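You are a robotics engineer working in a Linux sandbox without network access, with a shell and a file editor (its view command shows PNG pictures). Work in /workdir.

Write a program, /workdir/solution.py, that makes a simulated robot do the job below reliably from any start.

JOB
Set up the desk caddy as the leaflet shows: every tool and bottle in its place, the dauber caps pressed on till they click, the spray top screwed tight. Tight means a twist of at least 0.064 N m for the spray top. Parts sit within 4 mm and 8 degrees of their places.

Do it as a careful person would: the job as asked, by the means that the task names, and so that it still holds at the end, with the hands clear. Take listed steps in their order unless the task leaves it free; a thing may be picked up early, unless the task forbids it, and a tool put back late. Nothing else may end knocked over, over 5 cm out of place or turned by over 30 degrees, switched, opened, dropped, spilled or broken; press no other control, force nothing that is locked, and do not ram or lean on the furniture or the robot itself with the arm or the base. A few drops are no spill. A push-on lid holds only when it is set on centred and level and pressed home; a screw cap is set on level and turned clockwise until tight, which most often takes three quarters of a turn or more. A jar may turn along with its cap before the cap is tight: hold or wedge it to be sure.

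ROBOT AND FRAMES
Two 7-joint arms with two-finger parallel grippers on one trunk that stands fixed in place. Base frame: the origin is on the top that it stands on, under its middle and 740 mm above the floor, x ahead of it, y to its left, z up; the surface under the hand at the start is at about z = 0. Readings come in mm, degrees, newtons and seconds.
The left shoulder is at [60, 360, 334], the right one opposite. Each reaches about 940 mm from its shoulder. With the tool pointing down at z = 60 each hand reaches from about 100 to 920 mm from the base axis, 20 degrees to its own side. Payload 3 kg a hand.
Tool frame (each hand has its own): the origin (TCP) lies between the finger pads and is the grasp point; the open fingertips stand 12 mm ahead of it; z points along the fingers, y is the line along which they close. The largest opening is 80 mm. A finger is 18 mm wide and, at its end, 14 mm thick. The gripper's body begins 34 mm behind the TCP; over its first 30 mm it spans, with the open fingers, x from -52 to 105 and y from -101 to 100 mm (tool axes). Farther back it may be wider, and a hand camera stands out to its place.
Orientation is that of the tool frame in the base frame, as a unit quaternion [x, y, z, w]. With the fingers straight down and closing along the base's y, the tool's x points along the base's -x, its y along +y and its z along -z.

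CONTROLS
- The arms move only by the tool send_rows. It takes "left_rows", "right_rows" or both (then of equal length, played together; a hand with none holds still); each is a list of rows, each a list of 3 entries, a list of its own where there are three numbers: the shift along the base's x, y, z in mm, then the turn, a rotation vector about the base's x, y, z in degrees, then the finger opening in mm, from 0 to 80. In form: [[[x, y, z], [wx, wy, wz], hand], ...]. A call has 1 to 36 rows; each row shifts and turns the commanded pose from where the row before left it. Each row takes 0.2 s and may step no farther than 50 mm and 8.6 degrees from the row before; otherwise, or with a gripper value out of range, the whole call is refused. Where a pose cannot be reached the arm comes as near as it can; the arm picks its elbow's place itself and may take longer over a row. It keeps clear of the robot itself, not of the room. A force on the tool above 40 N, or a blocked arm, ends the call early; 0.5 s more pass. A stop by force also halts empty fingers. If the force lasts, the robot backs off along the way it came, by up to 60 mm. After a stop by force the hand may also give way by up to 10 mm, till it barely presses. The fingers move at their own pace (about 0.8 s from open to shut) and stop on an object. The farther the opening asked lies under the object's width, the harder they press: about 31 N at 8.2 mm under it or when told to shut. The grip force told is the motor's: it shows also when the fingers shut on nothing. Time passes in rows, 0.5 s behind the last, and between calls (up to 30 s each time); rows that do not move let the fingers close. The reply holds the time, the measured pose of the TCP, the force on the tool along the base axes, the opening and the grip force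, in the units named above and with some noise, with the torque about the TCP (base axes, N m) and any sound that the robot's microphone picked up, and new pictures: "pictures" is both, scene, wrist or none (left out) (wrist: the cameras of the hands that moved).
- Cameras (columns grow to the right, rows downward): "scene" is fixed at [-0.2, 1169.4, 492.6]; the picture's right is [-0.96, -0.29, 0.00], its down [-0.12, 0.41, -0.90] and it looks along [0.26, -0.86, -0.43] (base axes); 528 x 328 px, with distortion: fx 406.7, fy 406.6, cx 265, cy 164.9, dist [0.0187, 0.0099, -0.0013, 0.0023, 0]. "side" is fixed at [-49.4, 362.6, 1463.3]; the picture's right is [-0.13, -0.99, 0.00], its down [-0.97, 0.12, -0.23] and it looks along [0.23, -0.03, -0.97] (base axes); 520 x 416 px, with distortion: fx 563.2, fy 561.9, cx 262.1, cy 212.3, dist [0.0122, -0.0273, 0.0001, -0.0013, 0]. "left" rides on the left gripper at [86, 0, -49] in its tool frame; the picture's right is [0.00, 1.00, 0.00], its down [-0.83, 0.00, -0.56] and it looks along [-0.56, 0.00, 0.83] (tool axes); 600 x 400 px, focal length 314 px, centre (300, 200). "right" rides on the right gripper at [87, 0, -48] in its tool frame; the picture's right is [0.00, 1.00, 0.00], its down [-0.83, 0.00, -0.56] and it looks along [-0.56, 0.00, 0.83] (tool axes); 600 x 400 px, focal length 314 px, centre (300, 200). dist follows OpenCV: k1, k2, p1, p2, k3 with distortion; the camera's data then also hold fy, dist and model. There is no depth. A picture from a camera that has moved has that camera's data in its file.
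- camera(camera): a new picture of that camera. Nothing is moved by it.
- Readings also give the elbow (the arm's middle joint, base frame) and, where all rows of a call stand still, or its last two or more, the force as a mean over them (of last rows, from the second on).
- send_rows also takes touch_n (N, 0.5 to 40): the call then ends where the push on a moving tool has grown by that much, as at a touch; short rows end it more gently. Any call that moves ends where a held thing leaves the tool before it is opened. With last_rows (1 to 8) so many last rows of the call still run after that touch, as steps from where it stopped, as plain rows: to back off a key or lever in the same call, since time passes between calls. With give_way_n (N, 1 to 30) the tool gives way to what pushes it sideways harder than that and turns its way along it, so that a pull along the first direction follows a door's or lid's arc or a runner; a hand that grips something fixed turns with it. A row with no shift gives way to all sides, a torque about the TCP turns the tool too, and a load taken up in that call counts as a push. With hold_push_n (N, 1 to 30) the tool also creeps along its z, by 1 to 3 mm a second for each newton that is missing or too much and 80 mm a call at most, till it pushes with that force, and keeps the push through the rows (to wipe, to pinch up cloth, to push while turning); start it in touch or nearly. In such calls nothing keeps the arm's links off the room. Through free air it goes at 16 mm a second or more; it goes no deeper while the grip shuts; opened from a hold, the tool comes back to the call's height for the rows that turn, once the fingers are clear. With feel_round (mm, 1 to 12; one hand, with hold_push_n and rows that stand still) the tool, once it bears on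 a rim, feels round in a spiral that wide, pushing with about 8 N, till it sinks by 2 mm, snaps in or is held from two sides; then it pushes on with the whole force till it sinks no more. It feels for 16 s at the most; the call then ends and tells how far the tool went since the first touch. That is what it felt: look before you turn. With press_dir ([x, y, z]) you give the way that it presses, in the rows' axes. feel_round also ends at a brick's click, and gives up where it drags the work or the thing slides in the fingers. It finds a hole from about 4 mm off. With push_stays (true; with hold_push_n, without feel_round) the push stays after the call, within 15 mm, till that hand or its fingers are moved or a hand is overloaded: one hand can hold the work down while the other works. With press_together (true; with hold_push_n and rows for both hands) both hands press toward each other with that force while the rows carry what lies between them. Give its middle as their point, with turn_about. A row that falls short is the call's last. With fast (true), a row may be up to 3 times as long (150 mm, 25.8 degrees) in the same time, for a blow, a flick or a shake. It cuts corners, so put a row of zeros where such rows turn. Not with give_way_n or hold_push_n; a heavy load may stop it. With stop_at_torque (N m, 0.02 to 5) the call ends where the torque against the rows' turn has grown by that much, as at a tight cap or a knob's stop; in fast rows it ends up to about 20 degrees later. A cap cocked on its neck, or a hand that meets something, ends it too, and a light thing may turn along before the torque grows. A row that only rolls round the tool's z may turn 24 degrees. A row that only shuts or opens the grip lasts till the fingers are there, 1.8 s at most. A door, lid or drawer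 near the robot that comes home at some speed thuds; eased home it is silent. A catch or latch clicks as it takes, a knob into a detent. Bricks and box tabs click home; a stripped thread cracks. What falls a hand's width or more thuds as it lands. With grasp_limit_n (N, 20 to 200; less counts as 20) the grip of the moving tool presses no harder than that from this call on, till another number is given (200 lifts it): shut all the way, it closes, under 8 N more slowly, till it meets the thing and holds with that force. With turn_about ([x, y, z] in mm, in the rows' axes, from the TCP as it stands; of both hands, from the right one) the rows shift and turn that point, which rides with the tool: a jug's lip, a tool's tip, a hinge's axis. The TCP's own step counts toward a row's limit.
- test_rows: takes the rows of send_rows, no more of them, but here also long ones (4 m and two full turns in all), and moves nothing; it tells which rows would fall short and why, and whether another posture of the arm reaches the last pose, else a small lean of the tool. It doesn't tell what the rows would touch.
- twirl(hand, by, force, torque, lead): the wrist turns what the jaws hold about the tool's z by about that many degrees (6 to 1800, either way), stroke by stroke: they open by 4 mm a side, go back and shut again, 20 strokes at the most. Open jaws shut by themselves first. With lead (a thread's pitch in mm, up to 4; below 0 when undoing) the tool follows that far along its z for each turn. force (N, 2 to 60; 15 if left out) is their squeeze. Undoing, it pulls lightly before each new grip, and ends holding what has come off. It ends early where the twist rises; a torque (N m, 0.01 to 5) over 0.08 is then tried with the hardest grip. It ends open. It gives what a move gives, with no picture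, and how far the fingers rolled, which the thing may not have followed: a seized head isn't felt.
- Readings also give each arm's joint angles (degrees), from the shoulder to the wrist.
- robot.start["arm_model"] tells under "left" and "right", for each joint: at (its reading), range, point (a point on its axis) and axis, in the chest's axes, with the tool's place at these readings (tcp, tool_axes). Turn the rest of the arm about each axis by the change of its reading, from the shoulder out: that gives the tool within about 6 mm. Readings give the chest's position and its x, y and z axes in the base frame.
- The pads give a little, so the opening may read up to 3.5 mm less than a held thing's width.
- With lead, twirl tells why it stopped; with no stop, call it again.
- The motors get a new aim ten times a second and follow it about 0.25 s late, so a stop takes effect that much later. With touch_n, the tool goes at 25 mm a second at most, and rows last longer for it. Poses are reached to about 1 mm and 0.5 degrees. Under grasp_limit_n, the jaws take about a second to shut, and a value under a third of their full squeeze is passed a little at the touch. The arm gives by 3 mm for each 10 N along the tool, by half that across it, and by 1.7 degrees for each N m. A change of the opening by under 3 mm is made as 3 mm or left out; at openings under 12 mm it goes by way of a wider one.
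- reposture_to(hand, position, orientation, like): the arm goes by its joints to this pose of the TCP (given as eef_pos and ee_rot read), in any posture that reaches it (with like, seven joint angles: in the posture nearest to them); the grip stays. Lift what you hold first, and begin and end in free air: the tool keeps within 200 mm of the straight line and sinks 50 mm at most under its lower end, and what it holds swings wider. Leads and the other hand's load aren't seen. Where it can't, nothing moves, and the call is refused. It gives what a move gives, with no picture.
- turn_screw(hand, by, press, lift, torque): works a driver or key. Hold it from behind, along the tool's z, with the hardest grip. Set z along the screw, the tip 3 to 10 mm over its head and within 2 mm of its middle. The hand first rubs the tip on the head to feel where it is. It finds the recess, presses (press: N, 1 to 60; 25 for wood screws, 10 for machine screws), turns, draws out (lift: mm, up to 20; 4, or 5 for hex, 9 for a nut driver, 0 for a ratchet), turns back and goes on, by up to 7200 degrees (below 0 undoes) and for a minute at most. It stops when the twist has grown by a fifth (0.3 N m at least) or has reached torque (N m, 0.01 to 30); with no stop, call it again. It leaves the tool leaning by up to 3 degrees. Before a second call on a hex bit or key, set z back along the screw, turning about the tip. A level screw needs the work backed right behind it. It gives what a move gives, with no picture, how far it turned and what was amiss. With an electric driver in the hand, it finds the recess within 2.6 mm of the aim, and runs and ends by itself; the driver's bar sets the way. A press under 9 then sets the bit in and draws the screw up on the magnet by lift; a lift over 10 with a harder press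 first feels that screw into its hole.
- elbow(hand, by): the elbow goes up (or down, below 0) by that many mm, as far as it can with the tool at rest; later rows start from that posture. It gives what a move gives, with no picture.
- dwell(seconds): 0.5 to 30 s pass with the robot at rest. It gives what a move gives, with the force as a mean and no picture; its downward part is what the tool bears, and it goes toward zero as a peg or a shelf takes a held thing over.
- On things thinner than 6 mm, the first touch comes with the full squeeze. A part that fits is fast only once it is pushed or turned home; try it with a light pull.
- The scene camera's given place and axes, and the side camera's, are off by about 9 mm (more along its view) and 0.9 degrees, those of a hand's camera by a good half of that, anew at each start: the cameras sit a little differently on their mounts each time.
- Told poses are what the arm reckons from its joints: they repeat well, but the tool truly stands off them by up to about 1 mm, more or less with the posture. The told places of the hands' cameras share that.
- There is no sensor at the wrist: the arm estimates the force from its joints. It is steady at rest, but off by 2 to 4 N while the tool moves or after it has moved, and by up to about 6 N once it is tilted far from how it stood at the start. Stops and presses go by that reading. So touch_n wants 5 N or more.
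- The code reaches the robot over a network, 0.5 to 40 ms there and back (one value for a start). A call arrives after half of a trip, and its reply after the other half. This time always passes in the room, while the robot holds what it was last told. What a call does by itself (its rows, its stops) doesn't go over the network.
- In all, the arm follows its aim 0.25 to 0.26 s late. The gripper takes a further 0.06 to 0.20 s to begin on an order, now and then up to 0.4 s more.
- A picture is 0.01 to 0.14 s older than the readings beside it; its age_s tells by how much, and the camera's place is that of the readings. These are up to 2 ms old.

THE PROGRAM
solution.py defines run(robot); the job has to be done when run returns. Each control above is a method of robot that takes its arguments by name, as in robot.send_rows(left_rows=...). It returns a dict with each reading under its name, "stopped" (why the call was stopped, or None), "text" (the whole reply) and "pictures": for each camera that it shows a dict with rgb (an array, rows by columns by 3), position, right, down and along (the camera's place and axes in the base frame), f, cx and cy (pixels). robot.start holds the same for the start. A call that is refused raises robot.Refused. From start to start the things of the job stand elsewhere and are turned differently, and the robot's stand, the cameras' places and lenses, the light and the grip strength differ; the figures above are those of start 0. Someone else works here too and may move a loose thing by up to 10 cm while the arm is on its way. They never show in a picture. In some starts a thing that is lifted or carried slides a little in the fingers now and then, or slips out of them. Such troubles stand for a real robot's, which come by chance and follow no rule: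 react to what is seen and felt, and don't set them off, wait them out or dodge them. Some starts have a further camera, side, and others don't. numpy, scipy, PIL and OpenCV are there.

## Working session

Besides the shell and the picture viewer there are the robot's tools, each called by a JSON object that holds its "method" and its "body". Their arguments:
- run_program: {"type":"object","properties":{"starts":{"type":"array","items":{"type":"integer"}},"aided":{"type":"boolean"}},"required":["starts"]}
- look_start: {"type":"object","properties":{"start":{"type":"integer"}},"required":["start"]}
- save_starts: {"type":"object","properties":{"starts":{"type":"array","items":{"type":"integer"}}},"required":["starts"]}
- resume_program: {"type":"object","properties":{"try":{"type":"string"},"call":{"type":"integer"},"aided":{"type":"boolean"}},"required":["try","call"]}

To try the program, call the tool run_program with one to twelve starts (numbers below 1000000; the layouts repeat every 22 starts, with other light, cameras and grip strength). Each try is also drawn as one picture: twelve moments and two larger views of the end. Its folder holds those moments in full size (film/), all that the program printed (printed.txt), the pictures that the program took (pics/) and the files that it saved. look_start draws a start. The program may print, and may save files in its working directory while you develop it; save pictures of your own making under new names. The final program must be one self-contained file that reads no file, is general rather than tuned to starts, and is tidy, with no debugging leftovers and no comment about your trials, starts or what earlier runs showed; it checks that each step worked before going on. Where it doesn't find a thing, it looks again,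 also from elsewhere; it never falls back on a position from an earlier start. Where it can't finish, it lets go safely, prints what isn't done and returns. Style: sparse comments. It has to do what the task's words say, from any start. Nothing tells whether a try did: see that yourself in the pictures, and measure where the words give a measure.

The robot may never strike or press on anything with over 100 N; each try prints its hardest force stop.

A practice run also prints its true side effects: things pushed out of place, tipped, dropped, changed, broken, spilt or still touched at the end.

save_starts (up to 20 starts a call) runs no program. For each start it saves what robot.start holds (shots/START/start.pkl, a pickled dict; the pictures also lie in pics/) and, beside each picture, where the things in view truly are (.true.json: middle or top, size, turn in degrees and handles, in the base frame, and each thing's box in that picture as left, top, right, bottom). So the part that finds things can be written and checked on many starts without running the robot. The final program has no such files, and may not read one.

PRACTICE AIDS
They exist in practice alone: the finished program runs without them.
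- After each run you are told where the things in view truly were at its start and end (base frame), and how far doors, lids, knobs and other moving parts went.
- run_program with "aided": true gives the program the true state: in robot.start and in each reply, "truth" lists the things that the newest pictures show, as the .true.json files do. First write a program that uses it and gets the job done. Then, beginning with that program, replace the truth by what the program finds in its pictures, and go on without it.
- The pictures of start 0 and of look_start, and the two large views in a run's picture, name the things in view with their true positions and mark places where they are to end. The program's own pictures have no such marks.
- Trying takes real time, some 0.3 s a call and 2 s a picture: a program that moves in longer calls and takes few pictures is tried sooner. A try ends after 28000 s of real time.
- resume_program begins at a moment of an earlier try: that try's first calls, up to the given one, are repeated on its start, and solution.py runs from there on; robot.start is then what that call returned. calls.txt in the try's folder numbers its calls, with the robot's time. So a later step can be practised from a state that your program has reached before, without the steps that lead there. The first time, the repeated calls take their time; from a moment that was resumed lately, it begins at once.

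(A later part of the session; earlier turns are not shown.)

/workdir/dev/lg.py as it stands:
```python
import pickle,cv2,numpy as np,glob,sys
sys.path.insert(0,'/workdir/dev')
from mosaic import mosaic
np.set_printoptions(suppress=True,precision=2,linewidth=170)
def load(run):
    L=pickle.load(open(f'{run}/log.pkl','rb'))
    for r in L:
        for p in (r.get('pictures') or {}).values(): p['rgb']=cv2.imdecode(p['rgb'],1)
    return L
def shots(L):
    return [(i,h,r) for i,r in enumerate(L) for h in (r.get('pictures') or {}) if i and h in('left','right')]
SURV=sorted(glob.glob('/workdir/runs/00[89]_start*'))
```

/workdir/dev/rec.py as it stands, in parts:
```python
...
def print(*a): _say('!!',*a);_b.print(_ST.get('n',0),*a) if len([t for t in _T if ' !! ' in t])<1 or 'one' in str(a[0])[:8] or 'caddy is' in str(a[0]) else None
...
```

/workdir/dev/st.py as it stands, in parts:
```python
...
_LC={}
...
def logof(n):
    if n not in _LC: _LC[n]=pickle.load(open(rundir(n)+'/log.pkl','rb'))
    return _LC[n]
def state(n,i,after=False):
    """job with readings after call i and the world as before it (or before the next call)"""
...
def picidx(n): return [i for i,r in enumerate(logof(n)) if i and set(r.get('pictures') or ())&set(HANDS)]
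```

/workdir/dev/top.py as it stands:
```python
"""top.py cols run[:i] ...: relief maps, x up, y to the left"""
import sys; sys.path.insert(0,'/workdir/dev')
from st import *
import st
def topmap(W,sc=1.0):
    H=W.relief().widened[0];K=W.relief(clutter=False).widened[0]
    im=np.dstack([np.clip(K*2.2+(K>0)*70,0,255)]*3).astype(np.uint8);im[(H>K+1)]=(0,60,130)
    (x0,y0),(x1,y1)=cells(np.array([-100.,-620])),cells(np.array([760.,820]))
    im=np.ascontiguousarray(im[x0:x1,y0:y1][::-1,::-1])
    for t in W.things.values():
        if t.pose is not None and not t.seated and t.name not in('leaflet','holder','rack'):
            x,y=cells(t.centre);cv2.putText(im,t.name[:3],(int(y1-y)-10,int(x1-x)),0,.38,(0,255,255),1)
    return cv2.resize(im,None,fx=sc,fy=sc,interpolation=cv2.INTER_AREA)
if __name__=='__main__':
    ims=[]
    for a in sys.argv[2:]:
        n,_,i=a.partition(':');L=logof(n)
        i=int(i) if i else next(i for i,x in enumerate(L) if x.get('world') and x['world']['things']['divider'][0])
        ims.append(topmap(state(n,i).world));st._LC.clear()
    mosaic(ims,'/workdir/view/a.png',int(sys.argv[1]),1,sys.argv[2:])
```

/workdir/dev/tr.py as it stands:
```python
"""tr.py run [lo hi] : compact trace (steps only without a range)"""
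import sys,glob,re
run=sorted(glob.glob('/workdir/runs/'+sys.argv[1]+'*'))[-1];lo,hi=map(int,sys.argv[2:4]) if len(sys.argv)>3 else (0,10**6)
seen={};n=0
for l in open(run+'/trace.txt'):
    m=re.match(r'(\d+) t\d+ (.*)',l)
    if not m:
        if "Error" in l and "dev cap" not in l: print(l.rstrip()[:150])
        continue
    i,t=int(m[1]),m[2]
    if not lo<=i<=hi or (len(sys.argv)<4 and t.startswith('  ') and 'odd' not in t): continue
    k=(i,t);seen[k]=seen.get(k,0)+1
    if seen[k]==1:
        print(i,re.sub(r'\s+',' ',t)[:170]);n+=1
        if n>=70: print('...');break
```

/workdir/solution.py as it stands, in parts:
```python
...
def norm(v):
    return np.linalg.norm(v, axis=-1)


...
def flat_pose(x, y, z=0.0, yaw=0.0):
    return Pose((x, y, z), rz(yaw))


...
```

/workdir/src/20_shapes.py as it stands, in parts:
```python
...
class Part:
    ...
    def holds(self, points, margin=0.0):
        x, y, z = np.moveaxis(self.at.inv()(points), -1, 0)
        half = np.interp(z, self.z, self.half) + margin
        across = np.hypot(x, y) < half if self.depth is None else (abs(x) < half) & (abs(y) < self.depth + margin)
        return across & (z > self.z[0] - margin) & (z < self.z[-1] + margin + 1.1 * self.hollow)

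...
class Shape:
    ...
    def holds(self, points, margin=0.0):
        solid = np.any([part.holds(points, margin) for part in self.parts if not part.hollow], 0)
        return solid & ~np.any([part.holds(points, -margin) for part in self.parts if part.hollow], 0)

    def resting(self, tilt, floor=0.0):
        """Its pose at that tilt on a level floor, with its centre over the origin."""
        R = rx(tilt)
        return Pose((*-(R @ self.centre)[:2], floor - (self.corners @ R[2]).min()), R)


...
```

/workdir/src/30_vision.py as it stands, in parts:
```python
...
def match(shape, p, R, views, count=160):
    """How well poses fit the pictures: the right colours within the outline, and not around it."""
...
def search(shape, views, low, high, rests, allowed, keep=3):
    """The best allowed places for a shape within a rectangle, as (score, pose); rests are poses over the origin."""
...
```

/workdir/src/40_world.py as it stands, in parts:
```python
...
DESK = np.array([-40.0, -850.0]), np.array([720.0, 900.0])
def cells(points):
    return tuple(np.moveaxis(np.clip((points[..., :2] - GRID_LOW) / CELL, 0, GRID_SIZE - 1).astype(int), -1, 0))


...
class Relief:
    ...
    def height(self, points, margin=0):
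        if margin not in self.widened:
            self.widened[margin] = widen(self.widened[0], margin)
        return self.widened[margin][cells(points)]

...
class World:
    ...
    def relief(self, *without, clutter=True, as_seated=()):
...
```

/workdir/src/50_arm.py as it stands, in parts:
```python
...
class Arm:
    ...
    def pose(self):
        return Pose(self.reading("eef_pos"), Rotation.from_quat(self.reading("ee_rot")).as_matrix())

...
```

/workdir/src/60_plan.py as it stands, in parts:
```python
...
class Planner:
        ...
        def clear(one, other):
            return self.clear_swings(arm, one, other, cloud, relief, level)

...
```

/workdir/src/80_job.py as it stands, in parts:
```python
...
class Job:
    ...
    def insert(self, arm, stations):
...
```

```bash
cd /workdir && python dev/tr.py 034_start283 0 62 | grep -i "cup"; python dev/tr.py 034_start283 317 353 | grep -i "cup" | head -20;  python dev/tr.py 034_start283 557 606 | grep -i "cup" | tail; echo == 280;  python dev/tr.py 034_start280 | grep -n -i "cup"; python dev/tr.py 034_start280 0 900 >/dev/null; grep -i "cup" runs/034_start280/trace.txt | cut -c1-110 | tail -12
```

```text
317 seek cup
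353  find cup None 0.00
353  find cup [475. 568.1 29.4] y16.6 t90 0.24
353  find cup [481.8 518.4 29.4] y-14.5 t90 0.22
353 !! cup: the cup is nowhere to be seen
593  find cup [483.1 540. -0. ] y2.1 t0 0.61
593  find cup [455.5 534.1 29.4] y99.2 t90 0.28
593  find cup [509.6 516.6 29.4] y58.4 t90 0.23
593  find cup None 0.00
593  find cup [564.3 518. 59.4] y167.1 t90 0.21
593 take cup left s62 b-15 y0 c4.0 at [483.1 540. -0. ] y2.1 t0
596  sight cup [ 0.3 -0.2 -0. ] 0.5 0.66
599 insert cup left s62 b-15 y-0 c2.4
606  sight cup [ 0. 0.4 -0. ] -0.4 0.73
606 seek cup
== 280
37:471 take cup right s62 b0 y-180 c1.0 at [446.3 190.3 -0. ] y-56.9 t0
38:477 insert cup right s62 b0 y-180 c1.0
39:484 seek cup
64 t109   find cup [446.3 190.3  -0. ] y-56.9 t0 0.64
471 t824 take cup right s62 b0 y-180 c1.0 at [446.3 190.3  -0. ] y-56.9 t0
474 t829   sight cup [ 0.1 -0.1 -0. ] -0.1 0.75
477 t835 insert cup right s62 b0 y-180 c1.0
484 t852   sight cup [ 0.7 -0.3 -0. ] -0.0 0.64
484 t852 seek cup
490 t864   sight cup [-0.5  0.2 -0. ] -0.1 0.72
```

```bash
cd /workdir && sed -n 95,313p src/30_vision.py
```

```text
    def sample(self, image, uv):
        rows, columns = image.shape
        return image[np.clip(uv[..., 1] + 0.5, 0, rows - 1).astype(int),
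                     np.clip(uv[..., 0] + 0.5, 0, columns - 1).astype(int)]

    def codes(self, uv):
        return self.sample(self.code, uv)


def match(shape, p, R, views, count=160):
    """How well poses fit the pictures: the right colours within the outline, and not around it."""
    P, N, C = (v[:count] for v in shape.skin)
    H, n1, n2, tint = (v[:count] for v in shape.halo)
    total, weight = np.zeros(len(p)), np.zeros(len(p))
    for view in views:
        camera = view.pose
        uv, depth = view.project(p + R @ shape.centre)
        slack = shape.reach * view.f / np.maximum(depth, 1)
        k = np.flatnonzero((depth > 10) & (abs(uv - view.middle) < view.middle + slack[:, None]).all(1))
        axes = (R[k].transpose(0, 2, 1) @ camera.R).astype(np.float32)
        origin = ((p[k] - camera.p) @ camera.R).astype(np.float32)[:, None]
        eye = np.einsum("nji,nj->ni", R[k], camera.p - p[k])
        far = norm(eye - shape.centre)[:, None]

        def share(points, heed, *colours):
            code = view.codes(view.flatten(points.astype(np.float32) @ axes + origin)[0])
            shown, like = heed * (code != BLIND), np.max([LIKENESS[code, c] for c in colours], 0)
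            return (like * shown).sum(1) / (shown.sum(1) + 1e-6), shown.sum(1) / (heed.sum(1) + 1e-6)

        inside, shown = share(P, np.maximum(eye @ N.T - (N * P).sum(1), 0) / far, C)
        limb = (eye @ n1.T - (n1 * H).sum(1) + 3) * (eye @ n2.T - (n2 * H).sum(1) + 3) < 0.06 * far ** 2
        around, _ = share(H, limb, tint, shape.colour)
        heed = shown ** 2 * (300 / np.maximum(far[:, 0], 150))
        total[k] += heed * (inside - 0.7 * around)
        weight[k] += heed
    return total / (weight + 0.1)


def shake(pose, frame, x):
    """Copies of a pose, each shifted and turned by a row of x in the axes of frame."""
    turns = frame.R @ rotmat(x[:, 3:]) @ frame.R.T
    return frame.p + x[:, :3] @ frame.R.T + turns @ (pose.p - frame.p), turns @ pose.R


def polish(shape, pose, views, sigma, frame=None, rounds=5, count=120):
    frame = frame or Pose(pose(shape.centre))
    best, sigma = np.zeros(6), np.asarray(sigma, float)
    for level in 0.62 ** np.arange(rounds):
        x = best + level * sigma * DICE.normal(size=(count, 6)) * (np.arange(count) > 0)[:, None]
        score = match(shape, *shake(pose, frame, x), views)
        score -= 0.004 * ((x / np.maximum(sigma, 1e-6)) ** 2).sum(1)
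        best = x[np.argsort(-score)[:3 if level > 0.3 else 8]].mean(0)
    p, R = shake(pose, frame, best[None])
    return Pose(p[0], R[0]), match(shape, p, R, views, 400)[0]


def search(shape, views, low, high, rests, allowed, keep=3):
    """The best allowed places for a shape within a rectangle, as (score, pose); rests are poses over the origin."""
    step = shape.grain
    grid = np.mgrid[low[0]:high[0]:step, low[1]:high[1]:step, 0:1].reshape(3, -1).T
    grid = grid[allowed(grid)]
    P, _, C = shape.skin
    found = []
    for rest in rests:
        anchor = P[norm(P - shape.centre).argmin()] if not shape.holds(shape.centre) else shape.centre
        alike = LIKENESS[:, np.flatnonzero(np.bincount(C) > 20)].max(1)
        codes = np.array([view.codes(view.project(grid + rest(anchor) * UP)[0]) for view in views])
        evidence = alike[codes].sum(0) / ((codes != BLIND).sum(0) + 0.3)
        cells = np.argsort(-evidence)[:1500]
        cells = grid[cells[evidence[cells] > 0.3]]
        span = norm((rest(shape.corners) - rest(anchor))[:, :2]).max()
        turning = shape.order > 0 or 1 < rest.tilt() < 179
        yaws = np.arange(0, 360, np.clip(np.degrees(2 * step / span), 5, 30)) if turning else np.zeros(1)
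        R = np.tile(rz(yaws), (len(cells), 1, 1))
        p = np.repeat(cells, len(yaws), 0) + R @ (rest.p - rest(anchor) * (1, 1, 0))
        R = R @ rest.R
        for count, left in ((30, 4000), (80, 400), (160, 300)):
            if len(p) > left or count == 160:
                score = np.concatenate([match(shape, p[i:i + 8000], R[i:i + 8000], views, count)
                                        for i in range(0, max(len(p), 1), 8000)])
                k = np.argsort(-score)[:left]
                p, R = p[k], R[k]
        sigma = (step, step, 0, 0, 0, np.degrees(1.5 * step / span) * turning)
        for _ in range(keep):
            if len(p):
                pose, score = polish(shape, Pose(p[0], R[0]), views, sigma, rounds=4, count=60)
                if shape.reach > 100 and score > 0.1:
                    pose, score = polish(shape, pose, views, (10, 10, 0, 0, 0, 1.5), rounds=7, count=250)
                found.append((score, pose))
                other = norm(p + R @ shape.centre - pose(shape.centre)) > 0.6 * np.sort(shape.size)[1] + 5
                other |= turning & ((R * pose.R).sum((1, 2)) < 1.5)
                other[0] = False
                p, R = p[other], R[other]
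    return sorted(found, key=lambda f: -f[0])


def outline(shape, pose, view, hidden=None):
    """The edges of a shape that a view shows: points, their outward image normals, and the colours on both sides."""
    P, T, n1, n2, c1, c2, bulging = shape.edges
    ray = unit(pose.inv()(view.pose.p) - P)
    f1, f2 = (n1 * ray).sum(1), (n2 * ray).sum(1)
    limb = bulging & (f1 * f2 < 0)
    crease = (np.minimum(f1, f2) > 0.15) & ((c1 != c2) | ((n1 * n2).sum(1) < 0.6))
    k = np.flatnonzero((limb | crease) & (abs((T * ray).sum(1)) < 0.97))
    path = P[k, None] + ray[k, None] * np.geomspace(1.5, 2 * shape.reach, 14)[:, None]
    k = k[~shape.holds(path, -0.25).any(1)]
    if hidden:
        k = k[~hidden(pose(P[k]), view.pose.p)]
    P, T, ray, n1, n2, limb = P[k], T[k], ray[k], n1[k], n2[k], limb[k]
    across = unit(np.cross(T, ray))
    away = np.where(limb[:, None], n1 + n2, (n2 - n1) * np.where(bulging[k], 1, -1)[:, None])
    flat = norm(away) < 1e-3
    away[flat] = UP
    across *= np.where((across * away).sum(1) < 0, -1, 1)[:, None]
    first = ~limb | (f1[k] > 0)
    inner = np.where(first, c1[k], c2[k])
    outer = np.where(limb, np.where(first, c2[k], c1[k]), c2[k])
    outer[limb & (outer != COLOUR["shade"])] = -1
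    uv = view.project(pose(P))[0]
    along = unit(view.project(pose(P + 0.1 * T))[0] - uv)
    normal = along[:, ::-1] * (-1, 1)
    normal *= np.sign(((view.project(pose(P + 0.1 * across))[0] - uv) * normal).sum(1))[:, None]
    shown = (view.codes(uv + 4 * normal) != BLIND) & (view.codes(uv - 4 * normal) != BLIND)
    return pose(P)[shown], normal[shown], inner[shown], outer[shown]


def find_edges(view, uv, normal, inner, outer, reach):
    """Offset along each normal to the likeliest edge within reach pixels, and its clarity."""
    s = np.arange(-np.ceil(reach) - 3, np.ceil(reach) + 3.1, 0.5)
    line = uv[:, None] + s[:, None] * normal[:, None]
    profile = 0
    for side in (-1.2, 0, 1.2):
        at = (line + side * normal[:, None, ::-1] * (-1, 1)).astype(np.float32)
        profile = profile + cv2.remap(view.rgb, at[..., 0], at[..., 1], cv2.INTER_LINEAR).astype(np.float32) / 3
    profile = ndimage.gaussian_filter1d(profile, 1.2, axis=1)
    slope = profile[:, 7:-5] - profile[:, 5:-7]
    slope = norm(slope - 0.6 * slope.mean(2, keepdims=True)) / np.sqrt(profile[:, 6:-6].mean(2) + 30)
    code = view.codes(line)
    own = LENIENT[code, inner[:, None]]
    beyond = np.where((outer >= 0)[:, None], LENIENT[code, outer[:, None]], 1 - own)
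    clarity = slope / (slope + 0.6) * (0.3 + 0.7 * own[:, 1:-11]) * (0.3 + 0.7 * beyond[:, 11:-1])
    s = s[6:-6]
    peak = np.zeros_like(slope, bool)
    peak[:, 1:-1] = (slope[:, 1:-1] >= slope[:, :-2]) & (slope[:, 1:-1] > slope[:, 2:]) & (slope[:, 1:-1] > 0.2)
    k = np.clip((peak * clarity * np.exp(-0.7 * (s / reach) ** 2)).argmax(1), 1, len(s) - 2)
    i = np.arange(len(k))
    before, top, after = slope[i, k - 1], slope[i, k], slope[i, k + 1]
    return s[k] + 0.25 * (before - after) / np.minimum(before - 2 * top + after, -1e-6), (peak * clarity)[i, k]


def image_pull(view, uv, depth, normal):
    """How many pixels points move along their image normals for each mm along the camera's axes."""
    return np.c_[normal * view.f, -(normal * (uv - view.middle)).sum(1)] / depth[:, None]


def place_by_fingers(views):
    """Finds a camera's place on the hand from where the open fingers' dark pads meet their light shells."""
    grey = np.median([view.rgb.mean(2) for view in views], 0).astype(np.float32)
    view, s = views[0], np.arange(-30, 30.1, 0.25)
    for _ in range(3):
        A, b = [], []
        for start, end, lighter in (*PAD_EDGES, *PAD_EDGES * (1, -1, 1)):
            uv, depth = view.project(view.tool(np.linspace(start, end, 15)))
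            normal = unit(uv[-1] - uv[0])[::-1] * (-1, 1)
            normal *= np.sign(normal @ (view.project(view.tool(start + lighter))[0] - uv[0]))
            shown = uv[:, 1] < len(grey) - 4
            if shown.sum() < 6:
                continue
            uv, depth = uv[shown], depth[shown]
            at = (uv[:, None] + s[:, None] * normal).astype(np.float32)
            profile = cv2.remap(grey, at[..., 0], at[..., 1], cv2.INTER_LINEAR, borderMode=cv2.BORDER_REPLICATE).mean(0)
            slope = ndimage.gaussian_filter1d(profile, 4, order=1)
            weight = np.maximum(slope - 0.7 * slope.max(), 0)
            A.append(image_pull(view, uv, depth, np.tile(normal, (len(uv), 1))).mean(0))
            b.append(weight @ s / (weight.sum() + 1e-9))
        view.camera.error = view.camera.error @ Pose(-np.linalg.lstsq(A, b, rcond=None)[0])
    view.camera.doubt = (0.02, 0.02, 0.02, 0.5, 0.5, 0.5)


def fit(shape, pose, views, sigma, frame=None, hidden=None, slack=2.5, cameras=()):
    """Pose that lays the shape's edges on those in the pictures, and the share of them that it finds there.

    sigma: how far it may be off, along and about the axes of frame; slack: the first error allowed for, in mm.
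    The mounting errors of the given cameras are fitted along with it."""
    frame = frame or Pose(pose(shape.centre))
    local, errors = frame.inv() @ pose, [camera.error for camera in cameras]
    prior = 1 / np.maximum(np.concatenate([sigma, *(camera.doubt for camera in cameras)]), 1e-4) ** 2
    x, support = np.zeros(len(prior)), 0.0
    for level in np.geomspace(slack, 0.4, 3 + int(slack > 1.6) + int(slack > 5)):
        A, b, w, reaches = [], [], [], []
        for view in views:
            P, normal, inner, outer = outline(shape, pose, view, hidden)
            if len(P) < 6:
                continue
            uv, depth = view.project(P)
            reach = max(2.0, level * view.f / np.median(depth) + 1)
            offset, clarity = find_edges(view, uv, normal, inner, outer, reach)
            g = image_pull(view, uv, depth, normal)
            pull = g @ view.pose.R.T @ frame.R
            rows = [pull, np.radians(np.cross((P - frame.p) @ frame.R - x[:3], pull))]
            for camera in cameras:
                rows += [v * (camera is view.camera) for v in (-g, -np.radians(np.cross(view.pose.inv()(P), g)))]
            A.append(np.hstack(rows))
            b.append(offset)
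            w.append(clarity)
            reaches.append(np.full(len(P), reach))
        if not A:
            break
        A, b, w, reaches = (np.concatenate(v) for v in (A, b, w, reaches))
        step = np.zeros(len(x))
        for share in (0.8, 0.5, 0.35, 0.3, 0.3):
            heed = 0.6 * w / (1 + ((b - A @ step) / (share * reaches)) ** 2) ** 2
            step = np.linalg.solve(A.T @ (heed[:, None] * A) + np.diag(prior), A.T @ (heed * b) - prior * x)
        x += step
        pose = frame.nudged(x) @ local
        for k, camera in enumerate(cameras):
            camera.error = errors[k].nudged(x[6 + 6 * k:])
        support = np.mean((abs(b - A @ step) < 1.2) & (w > 0.08))
    return pose, support
```

```bash
cd /workdir && cat > /tmp/a.py <<'E'
import sys; sys.path.insert(0,'/workdir/dev')
from st import *
np.set_printoptions(suppress=True,precision=1,linewidth=200)
n='034_start280';L=logof(n);last=None
for i,r in enumerate(L):
    if i>465:
        for t in r.get('truth') or []:
            if t['name'] in('cup',) or 'cup' in t['name']:
                s=(np.round(t.get('middle',t.get('centre'))).tolist(),round(t['yaw']))
                if s!=last: print(i,t['name'],s)
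                last=s
n='034_start283';L=logof(n)
print([ (i,[(t.get('middle',t.get('centre')),t['yaw']) for t in r.get('truth') or [] if 'cup' in t['name']]) for i,r in enumerate(L) if r.get('truth') and i in (0,20,30,40,340,350)])
import st
views=[state(n,i).view for i in picidx(n) if i<62];j=state(n,63);W=j.world
for v in views: v.camera=next(a.camera for a in j.arms if norm(a.pose.p-0)>0 and a.name==('left'))if 0 else v.camera
print(W.bulk[cells(np.array([483,540.]))],W.clutter[cells(np.array([483,540.]))],W['leaflet'].pose.p, W.relief(clutter=False).height(np.array([483,540.,0])))
views=[state(n,i).view for i in picidx(n) if 317<i<354];j=state(n,353);W=j.world;print(len(views))
t=W['cup'];pose=flat_pose(483.1,540,0,2)
print([round(float(match(t.shape,pose.p[None],pose.R[None],[v])[0]),2) for v in views],match(t.shape,pose.p[None],pose.R[None],views))
print([(s,p.p) for s,p in search(t.shape,views,*DESK,[t.shape.resting(0)],lambda p:np.ones(len(p),bool))])
P,_,C=t.shape.skin;print(np.bincount(C),P[norm(P - t.shape.centre).argmin()],t.shape.holds(t.shape.centre))
E
OMP_NUM_THREADS=1 python /tmp/a.py; python dev/tr.py 034_start280 490 600 | grep -v "travel\|hold" | cut -c1-140
```

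```text
466 spotted cup ([439.0, 200.0, 39.0], -57)
476 spotted cup ([440.0, 201.0, 39.0], -57)
477 spotted cup ([440.0, 201.0, 76.0], -57)
479 spotted cup ([315.0, 98.0, 93.0], -173)
481 spotted cup ([317.0, 97.0, 65.0], -172)
482 spotted cup ([317.0, 96.0, 46.0], -173)
483 spotted cup ([317.0, 96.0, 45.0], -173)
527 spotted cup ([317.0, 96.0, 45.0], -171)
557 spotted cup ([316.0, 98.0, 45.0], -153)
558 spotted cup ([317.0, 98.0, 45.0], -155)
599 spotted cup ([316.0, 97.0, 45.0], -157)
[(0, [([470.0, 539.0, 39.0], 3.0)]), (20, [([470.0, 539.0, 39.0], 3.0)]), (30, [([470.0, 539.0, 39.0], 3.0)]), (40, [([470.0, 539.0, 39.0], 3.0)]), (340, [([470.0, 539.0, 39.0], 3.0)]), (350, [([470.0, 539.0, 39.0], 3.0)])]
False 0.0 [545.  548.4   0.5] 0.0
16
[0.35, 0.5, 0.5, 0.0, 0.0, 0.0, 0.0, 0.06, 0.0, 0.0, 0.0, 0.0, 0.0, 0.0, 0.0, 0.0] [0.5]
[(np.float64(0.46041994899416594), array([ 59.9, 435.9,   0. ])), (np.float64(0.4329353983835905), array([  52.5, -292.2,    0. ])), (np.float64(0.4048007130690566), array([ 59.6, 277.9,  -0. ]))]
[  0   0   0   0  29   0   0   0   0   0   0   0   0 201   0   0   0   0   0   0   0   0   0   0   0   0  44 126] [ 6.1 -6.8 38.8] True
490  sight cup [-0.5 0.2 -0. ] -0.1 0.72
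490  seek [304.6 94.3 6. ] y-173.1 t0
490 take glue pen right s90 b60 y0 c5.6 at [388.4 493. 19.6] y166.0 t90
493  sight glue pen [1.1 1.3 0. ] 0.2 0.23
493  sight rack [ 1.8 -1. 0. ] 0.4 0.33
493  find rack [340.3 431.9 0. ] y-123.7 t0 0.18
493  sight glue pen [-0.3 2.2 0. ] -0.6 0.21
494  feel False left [ 0.4 0.3 -1. ] F[ 1. -1. -0.]
496 insert glue pen right s90 b60 y90 c0.0
503 refused reposture_to it found no way there; nothing moved
508  test row 2, 3, 4 (row 2: the arm would meet the robot's body; short by 59.0 mm and 
509  test row 10, 11, 12, 13, 14 (row 10: the arm would meet the robot's body; short by 
510  test row 8, 9, 10, 11, 12, 13, 14 (row 8: the arm would meet the robot's body; shor
525  sight caddy [ 0.5 -0.5 0. ] 0.1 0.84
525  aim [ -2.1 -0.1 -96.5] [-0.3 0.3 -0. ] False
526  feel False left [-0.1 -0.3 -0.2] F[-1. 2. 1.]
527  feel True left [0.1 0.2 4. ] F[-0. 3. 3.]
529 take detail brush right s90 b75 y0 c13.4 at [474.8 469.6 18.8] y166.4 t90
532  sight detail brush [-1. -2.8 0. ] -0.4 0.56
533  feel False left [ 0. -0.3 -0.4] F[-1. -1. 0.]
535 insert detail brush right s90 b75 y90 c1.1
554  sight caddy [0.5 1.5 0. ] 0.0 0.86
554  aim [ 0.1 0.4 -94.6] [-0.3 -0.1 0. ] False
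555  feel False left [0.3 0.3 0.1] F[-1. 1. 1.]
556  feel True left [0.7 0.6 8.1] F[-1. -1. 1.]
557  push [326.6 91.8 105.2] Fz5 Tz0.37 
558  feel True left [-0.1 -0.3 6.2] F[-1. 1. -0.]
560 take mop brush left s90 b60 y0 c12.8 at [301.9 511.9 20. ] y166.4 t90
570  sight mop brush [0.7 1.9 0. ] -0.9 0.58
571  feel False left [0.4 0.5 0.3] F[-1. -0. 2.]
573 insert mop brush left s89 b60 y90 c3.0
574  test row 2 (row 2: the arm would meet the robot's body; short by 13.0 mm and 0.0 de
575  test row 2 (row 2: the arm would meet the robot's body; short by 13.0 mm and 0.0 de
596  sight caddy [-1.4 -1.3 0. ] -0.3 0.77
596  aim [ -0.6 -2.4 -96.5] [-0.3 0.2 -0. ] False
597  feel False left [ 0.2 -0.2 -0. ] F[-1. 0. 1.]
598  feel True left [ 0.1 0.1 70.3] F[-1. -1. 2.]
599  push [301.8 75.1 102.2] Fz1 Tz0.01 stopped in row 10 (left hand): it sank and bears again, or is held from two sides; the commanded pos
600  feel True left [ 0. -0.4 6.3] F[1. 0. 0.]
```

```bash
cd /workdir && python dev/tr.py 034_start277 | grep -v "^[0-9]* \(insert\|press\)" | cut -c1-120 | tail -28; OMP_NUM_THREADS=1 python dev/top.py 2 034_start277:64 034_start286:61 034_start279:64 034_start287:70; sed -n 1,94p src/30_vision.py | grep -v '^    "\|^$' | cut -c1-150 | tail -62
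```

```text
217  odd {'heard': 'snap'}
219 take spritz bottle left s80 b0 y0 c0.7 at [ 361.5 -343.3 0. ] y-0.0 t0
232 take mister left s80 b60 y0 c9.3 at [ 166.2 -273.6 0. ] y0.0 t0
261 take scrubber right s39 b15 y0 c4.3 at [ 540.2 -325.9 0. ] y0.0 t0
286 take spray top left s18 b-60 y0 c23.9 at [ 405.6 -278.2 15. ] y-111.2 t105
302 put_down spray top left [ 374.4 -274.4 5.3] y45.0 t28
308 take spray top left s18 b0 y0 c2.0 at [ 369.3 -267.1 0. ] y-0.0 t0
319 screw 
462 take dome brush right s38 b0 y0 c0.8 at [474. 55.1 0. ] y-0.0 t0
503 !! cup: no hand gets at it
504 take creaser right s61 b75 y-90 c16.4 at [354.5 384.3 16.5] y-175.2 t90
510 hand_over creaser right s61 b75 y-90 -> s106 b45 y90
547 take ruler right s81 b75 y-90 c19.6 at [267. 377.3 15.5] y-175.2 t90
563 hand_over ruler right s81 b75 y-90 -> s134 b-45 y-90
566  odd {'heard': 'thud'}
566 !! ruler: it slipped out of the right hand
568 seek ruler
616 !! ruler: the ruler is nowhere to be seen
616 inspect 
625 !! cup: no hand gets at it
625 seek ruler
673 !! ruler: the ruler is nowhere to be seen
673 inspect 
683 !! cup: no hand gets at it
683 seek ruler
732 !! ruler: the ruler is nowhere to be seen
732 inspect 
743 !! Not done: cup, glue pen, detail brush, mop brush, ruler
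    like = []
    for model in COLOURS.values():
        spread = np.zeros((3, 3))
        spread[np.tril_indices(3)] = model[3:]
        spread = np.linalg.cholesky(spread @ spread.T + np.diag(leeway) ** 2 * bool(like))
        off = np.linalg.solve(spread, (seen - model[:3]).T)
        like.append((1 + (off ** 2).sum(0) / 8) ** -5.5 / np.linalg.det(spread))
    like = np.array(like).T
    odds = like / (like + like[:, :1] * (np.arange(len(COLOURS)) > 0) + 12)
    odds[:, 0] = like[:, 0] / (like[:, 0] + 12)
    odds = np.c_[odds, 1 - odds[:, 0]]
    return np.vstack([odds, 0 * odds[:1]]).astype(np.float32)
LIKENESS, LENIENT = colour_table((0, 0, 0)), colour_table((0.03, 0.03, 0.25))
class Camera:
    def __init__(self):
        self.error, self.doubt, self.tables = Pose(), (4, 4, 10, 0.5, 0.5, 0.5), []
    def balance(self, rgb):
        """Evens out cast and exposure by the desk's green. The first pictures settle the cast."""
        pixels = cv2.resize(rgb, None, fx=0.2, fy=0.2, interpolation=cv2.INTER_AREA).reshape(-1, 3).astype(float)
        settled = len(self.tables) >= 6
        tint, table = tints(pixels), np.median(self.tables, 0) if settled else TABLE_RGB
        for within in (0.045,) if settled else (0.14, 0.07, 0.05):
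            green = (norm(tint[:, :2] - tints(table)[:2]) < within) & (abs(tint[:, 2]) < 0.9)
            if green.mean() > 0.04:
                seen = np.percentile(pixels[green], 60, axis=0)
                table = table * seen.sum() / table.sum() if settled else seen
        if not settled:
            self.tables.append(table)
        return rgb * (TABLE_RGB / table).astype(np.float32)
class View:
    def __init__(self, picture, camera, screens=()):
        rgb, self.camera = np.ascontiguousarray(picture["rgb"]), camera
        self.f, self.middle = picture["f"], np.array([picture["cx"], picture["cy"]]) - 0.5
        if "dist" in picture:
            K = np.array([[self.f, 0, self.middle[0]], [0, picture["fy"], self.middle[1]], [0, 0, 1]])
            rgb = cv2.undistort(rgb, K, np.asarray(picture["dist"], float))
        axes = np.array([picture["right"], picture["down"], picture["along"]], float).T
        self.told = Pose(picture["position"], Rotation.from_matrix(axes).as_matrix())
        self.rgb = rgb
        level = np.sqrt(cv2.GaussianBlur(camera.balance(rgb), (0, 0), 0.7) / 400)
        self.code = (np.minimum(level * LEVELS, LEVELS - 1).astype(int) @ [LEVELS ** 2, LEVELS, 1]).astype(np.uint16)
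        self.code[[0, -1]] = self.code[:, [0, -1]] = BLIND
        self.code = self.without(*screens).code
    def without(self, *screens, edge=9):
        """The same view, blind wherever one of these clouds of points shows."""
        view = copy.copy(self)
        view.code = self.code.copy()
        for points in screens:
            uv, depth = self.project(points)
            if (depth > 5).any():
                hull = cv2.convexHull(uv[depth > 5].astype(np.int32))
                cv2.fillConvexPoly(view.code, hull, BLIND)
                cv2.polylines(view.code, [hull], True, BLIND, edge)
        return view
    @property
    def pose(self):
        return self.told @ self.camera.error
    def flatten(self, local):
        depth = local[..., 2]
        return local[..., :2] * (self.f / np.maximum(depth, 1e-3))[..., None] + self.middle, depth
    def project(self, points):
        return self.flatten(self.pose.inv()(points))
```

View /workdir/view/a.png

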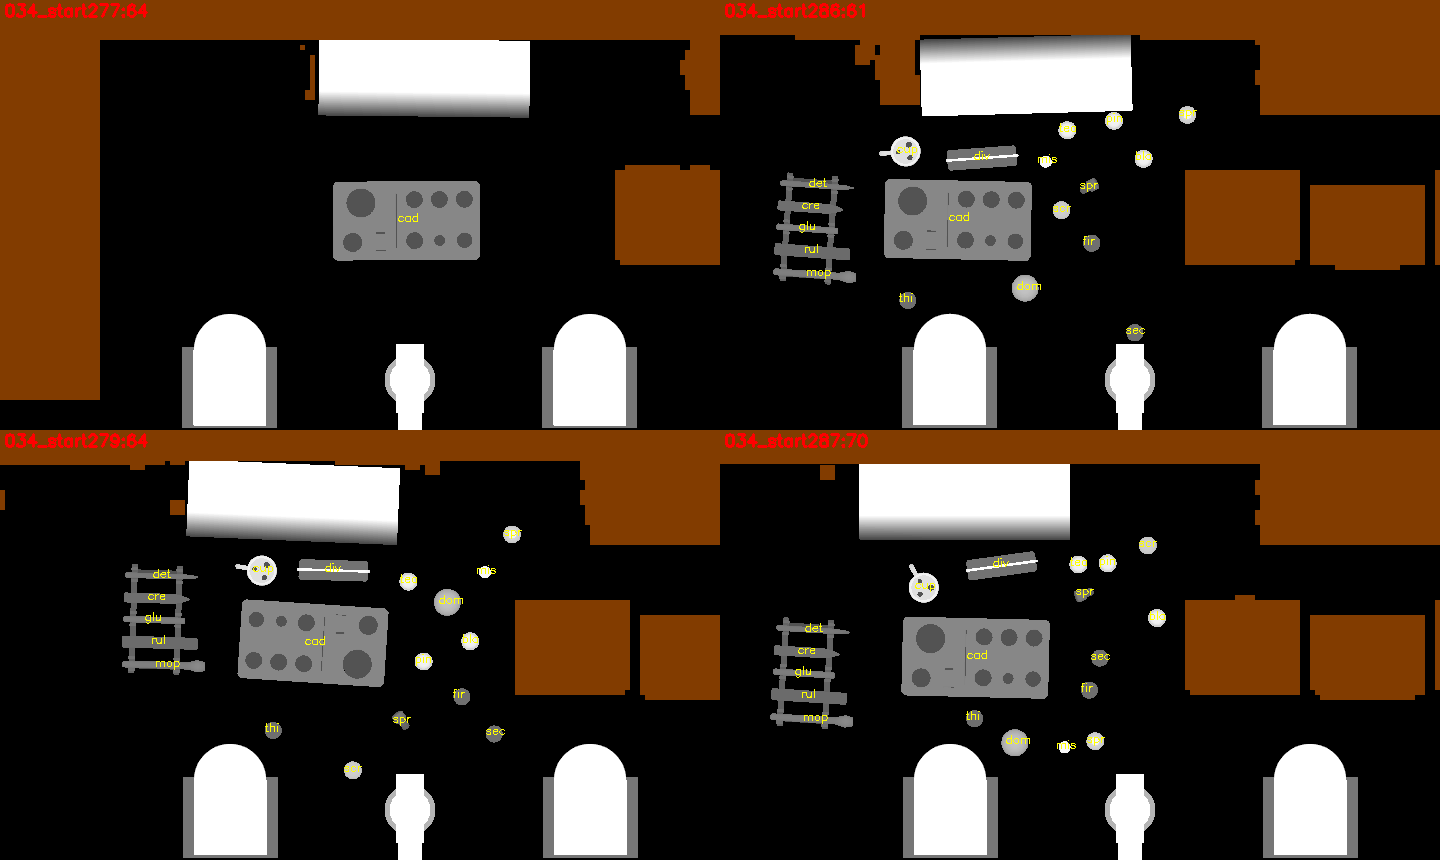

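```bash
cd /workdir && grep -h "find caddy\|calibrate" runs/034_start279/trace.txt | cut -c1-170; grep -h "find caddy\|find leaflet" runs/034*/trace.txt | cut -c1-80 | paste - -; cat > dev/drops.py <<'E'
import sys,re; sys.path.insert(0,'/workdir/dev')
from st import *
import st
for run in sorted(glob.glob('/workdir/runs/'+sys.argv[1]+'*')):
    if not os.path.exists(run+'/trace.txt'): continue
    ev=[(int(m[1]),m[2]) for l in open(run+'/trace.txt') if (m:=re.match(r'(\d+) t\d+ !! (.*): it slipped',l))]
    if not ev: continue
    n=run.split('/')[-1];L=logof(n)
    for i,name in ev:
        h='left' if 'left' in [a for a,v in L[i]['world']['arms'].items() if v[2]] else 'right';key='cap' if 'cap' in name else name
        T=next(([t for t in r['truth'] if t['name'].endswith(key)] for r in L[i+3:] if any(t['name'].endswith(key) for t in r.get('truth') or [])),None)
        print(n,i,name,'hand at',np.round(L[i][h+'_eef_pos']),L[i]['call'][0],T and {k:v for k,v in T[0].items() if k not in('name','box','boxes','size','handles')})
    st._LC.clear()
E
OMP_NUM_THREADS=1 python dev/drops.py 0[23] | cut -c1-220
```

```text
38 t61   find caddy [334.4 193.1  -0. ] y86.0 t0 0.22
38 t61   calibrate [[1.8, -2.1, 1.3, 0.0, -0.1, -0.4], [-2.6, 2.1, -1.3, 0.2, 0.0, -0.2]][332.8 193.1  -0. ] y86.2 t0
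48 t90   calibrate [[1.7, -2.2, 1.3, -0.1, -0.0, -0.4], [-2.7, 1.9, -1.2, 0.1, 0.1, -0.2]][333.6 193.6  -0. ] y86.3 t0
63 t113   calibrate [[1.7, -2.2, 1.3, -0.1, 0.0, -0.4], [-2.8, 2.0, -1.3, 0.1, 0.2, -0.1]][333.4 194.   -0. ] y86.3 t0
38 t60   find caddy [294.3  88.9   0. ] y-88.5 t0 0.38	38 t60   find leaflet [545.4 110.4   0.5] y-91.2 t30 0.76
38 t59   find caddy [321.3   4.1   0. ] y-89.5 t0 0.56	38 t59   find leaflet [528.8 -27.8   0.5] y-90.6 t30 0.60
38 t57   find caddy [313.7 324.    0. ] y-89.2 t0 0.67	38 t57   find leaflet [526.6 319.2   0.5] y-92.9 t30 0.69
38 t61   find caddy [334.4 193.1  -0. ] y86.0 t0 0.22	38 t61   find leaflet [540.5 236.7   0.5] y-92.4 t30 0.72
38 t60   find caddy [212.3 124.5   0. ] y-173.1 t0 0.49	38 t60   find leaflet [525.7 117.7   0.5] y-89.8 t30 0.72
38 t58   find caddy [307.3 332.8  -0. ] y-90.3 t0 0.34	38 t58   find leaflet [519.7 322.9   0.5] y-88.1 t30 0.75
38 t55   find caddy [309.7 312.3   0. ] y-86.4 t0 0.41	38 t55   find leaflet [529.8 309.3   0.5] y-90.5 t30 0.77
38 t59   find caddy [317.4 443.    0. ] y-85.5 t0 0.51	38 t59   find leaflet [545.  548.4   0.5] y-88.6 t30 0.62
38 t59   find caddy [326.2 132.6   0. ] y-90.4 t0 0.50	38 t59   find leaflet [536.5  60.7   0.5] y-91.7 t30 0.75
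38 t56   find caddy [ 298.1 -160.     0. ] y-92.8 t0 0.67	38 t56   find leaflet [ 550.  -152.     0.5] y-88.2 t30 0.67
38 t59   find caddy [327.6 342.    0. ] y-91.2 t0 0.63	38 t59   find leaflet [684.6 209.7   0.5] y91.6 t30 0.49
38 t56   find caddy [298.  310.3   0. ] y-91.5 t0 0.48	38 t56   find leaflet [542.4 330.6   0.5] y-90.0 t30 0.75
029_start59 92 black dauber hand at [ 340. -124.   95.] send_rows {'centre': [337.0, -123.0, 71.0], 'yaw': -173.0, 'tilt': 0, 'foot_top_z': [31.0, 110.0]}
030_start49 1097 ruler hand at [508.  29. 258.] send_rows {'centre': [165.0, 373.0, 2.0], 'yaw': -160.0, 'tilt': 90, 'foot_top_z': [0.0, 3.0]}
030_start64 86 black dauber hand at [ 182. -107.  170.] send_rows {'centre': [110.0, -280.0, 17.0], 'yaw': -130.0, 'tilt': 90, 'foot_top_z': [-6.0, 40.0]}
034_start276 141 pink dauber hand at [ 239. -184.  160.] send_rows {'centre': [270.0, -240.0, 17.0], 'yaw': -143.0, 'tilt': 90, 'foot_top_z': [-5.0, 39.0]}
034_start276 253 pink dauber hand at [606. 504. 329.] reposture_to {'centre': [638.0, 459.0, 17.0], 'yaw': -9.0, 'tilt': 90, 'foot_top_z': [-7.0, 41.0]}
034_start277 566 ruler hand at [ 471. -233.  249.] send_rows {'centre': [459.0, -127.0, 20.0], 'yaw': -9.0, 'tilt': 90, 'foot_top_z': [18.0, 21.0]}
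034_start283 116 teal dauber hand at [326. 140.  97.] send_rows {'centre': [329.0, 137.0, 39.0], 'yaw': 111.0, 'tilt': 0, 'foot_top_z': [0.0, 78.0]}
```

```bash
cd /workdir && cat dev/v.py | head -50; cat dev/ed.py; sed -n 1,30p src/30_vision.py | cut -c1-140; sed -n 1,30p src/10_kin.py
```

```text
import sys,glob,time; sys.path.insert(0,'/workdir/dev')
from lg import *
np.set_printoptions(suppress=True,precision=1,linewidth=200)
for _f in sorted(glob.glob('/workdir/src/[1-9]*.py')): exec(compile(open(_f).read(),_f,'exec'))
def tpose(r,h): return Pose(r[h+'_eef_pos'],Rotation.from_quat(r[h+'_ee_rot']).as_matrix())
def fing(r,h):
    T=tpose(r,h);w=r[h+'_width']/2
    return [T([(x*a,s*(w+y),z) for x in(-1,1) for a,y,z in((9,0,12),(9,14,12),(9,0,-6),(11,20,-6),(12,4,-30),(15,60,-34))]) for s in(-1,1)]
def views_of(L,cams=None):
    cams=cams or {h:Camera() for h in HANDS}
    V=[]
    for i,h,r in shots(L):
        v=View(r['pictures'][h],cams[h],fing(r,h) if h+'_width' in r else ());v.i,v.h,v.r=i,h,r;V.append(v)
    return V,cams
def draw(v,items,scale=2,box=None):
    im=cv2.resize(v.rgb[...,::-1],None,fx=scale,fy=scale,interpolation=cv2.INTER_CUBIC);U=[]
    for s,p in items:
        P,n,_,_=outline(s,p,v);uv=(v.project(P)[0]+.5)*scale;U.append(uv)
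        for a in uv.astype(int): im[max(a[1],0):a[1]+1+(scale>3),max(a[0],0):a[0]+1+(scale>3)]=(0,255,255)
    if box:
        U=np.vstack(U)
        if len(U)<3: return None
        c=(U.min(0)+U.max(0))/2;im=cv2.getRectSubPix(im,(box,box),(float(int(c[0]))+.5,float(int(c[1]))+.5))
    return im
import os
def calibrated(run,redo=False):
    L=load(run);V,cams=views_of(L);f=run+'/cal.pkl';s=SHAPES['caddy']
    if os.path.exists(f) and not redo:
        d=pickle.load(open(f,'rb'))
        for h in HANDS: cams[h].error=Pose(*d[h])
        p=Pose(*d['caddy'])
    else:
        t=L[0]['truth'][0];p=flat_pose(*t['centre'][:2],0,t['yaw'])
        for sl in(10,3,1.5): p,sup=fit(s,p,V,(10,10,.2,.05,.05,5),slack=sl,cameras=list(cams.values()))
        pickle.dump({'caddy':(p.p,p.R),**{h:(cams[h].error.p,cams[h].error.R) for h in HANDS}},open(f,'wb'))
    V,cams=views_of(L,cams)
    return L,V,cams,p
NAMES={'desk caddy':'caddy','spotted cup':'cup','caddy divider':'divider','pocket ruler':'ruler','paper creaser':'creaser','mini mister':'mister','stamp scrubber':'scrubber','dauber cap':'cap'}
def truth_poses(r):
    out={}
    for t in r.get('truth') or []:
        n=NAMES.get(t['name'],t['name'])
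        if n not in SHAPES: continue
        R=rz(t['yaw'])@rx(-t['tilt']);out[n]=Pose(np.array(t['centre'])-R@SHAPES[n].centre,R)
        if n=='cup': out[n].p+=R@[13,0,0]
        if t['tilt']==0 and t['foot_top_z'][0]==0: out[n].p[2]=0
    return out
def sub(p,*pairs):
    p='/workdir/'+p;s=open(p).read()
    for a,b in pairs:
        assert s.count(a)==1,(p,a,s.count(a));s=s.replace(a,b)
    open(p,'w').write(s)
def between(p,a,b,new):
    p='/workdir/'+p;s=open(p).read();i=s.index(a);k=s.index(b,i) if b else len(s);open(p,'w').write(s[:i]+new+s[k:])
# ---------------------------------------------------------------- vision

TABLE_RGB = np.array([111.0, 136.0, 120.0])
LEVELS = 40
BLIND = LEVELS ** 3
DICE = np.random.default_rng(1)
# the ends of edges of an open finger's dark pad, and the way to their lighter side
PAD_EDGES = np.array([[(9, 49.3, -3), (9, 49.3, 7), (0, 1, 0)], [(7, 48.6, -5), (-6, 48.6, -5), (0, 1, 0)],
                      [(9, 42.5, 10), (9, 47.5, 10), (0, 0, 1)]])


def tints(rgb):
    level = np.log((rgb + 8) / (TABLE_RGB + 8))
    return np.stack([level[..., 0] - level[..., 1], level[..., 2] - level[..., 1], level.mean(-1)], -1)


def colour_table(leeway):
    """For each quantised colour, how much more it looks like each of COLOURS than like the table or anything."""
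    steps = 400 * ((np.arange(LEVELS) + 0.5) / LEVELS) ** 2
    seen = tints(np.stack(np.meshgrid(steps, steps, steps, indexing="ij"), -1).reshape(-1, 3))
    like = []
    for model in COLOURS.values():
        spread = np.zeros((3, 3))
        spread[np.tril_indices(3)] = model[3:]
        spread = np.linalg.cholesky(spread @ spread.T + np.diag(leeway) ** 2 * bool(like))
        off = np.linalg.solve(spread, (seen - model[:3]).T)
        like.append((1 + (off ** 2).sum(0) / 8) ** -5.5 / np.linalg.det(spread))
    like = np.array(like).T
    odds = like / (like + like[:, :1] * (np.arange(len(COLOURS)) > 0) + 12)
    odds[:, 0] = like[:, 0] / (like[:, 0] + 12)
import copy
from collections import namedtuple
from contextlib import suppress
from functools import cache
from itertools import combinations, groupby, islice, pairwise, product

import cv2
import numpy as np
from scipy import ndimage
from scipy.spatial.transform import Rotation

HANDS = ("left", "right")
UP = np.array([0.0, 0.0, 1.0])
DOWN = np.diag([-1.0, 1.0, -1.0])


# ---------------------------------------------------------------- geometry

def turn(axis, degrees):
    """Rotation about a unit axis; degrees may be an array."""
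    k = np.cross(np.eye(3), np.asarray(axis, float))
    a = np.radians(degrees)[..., None, None]
    return np.eye(3) + np.sin(a) * k + (1 - np.cos(a)) * (k @ k)


def rx(degrees):
    return turn((1, 0, 0), degrees)


def ry(degrees):
```

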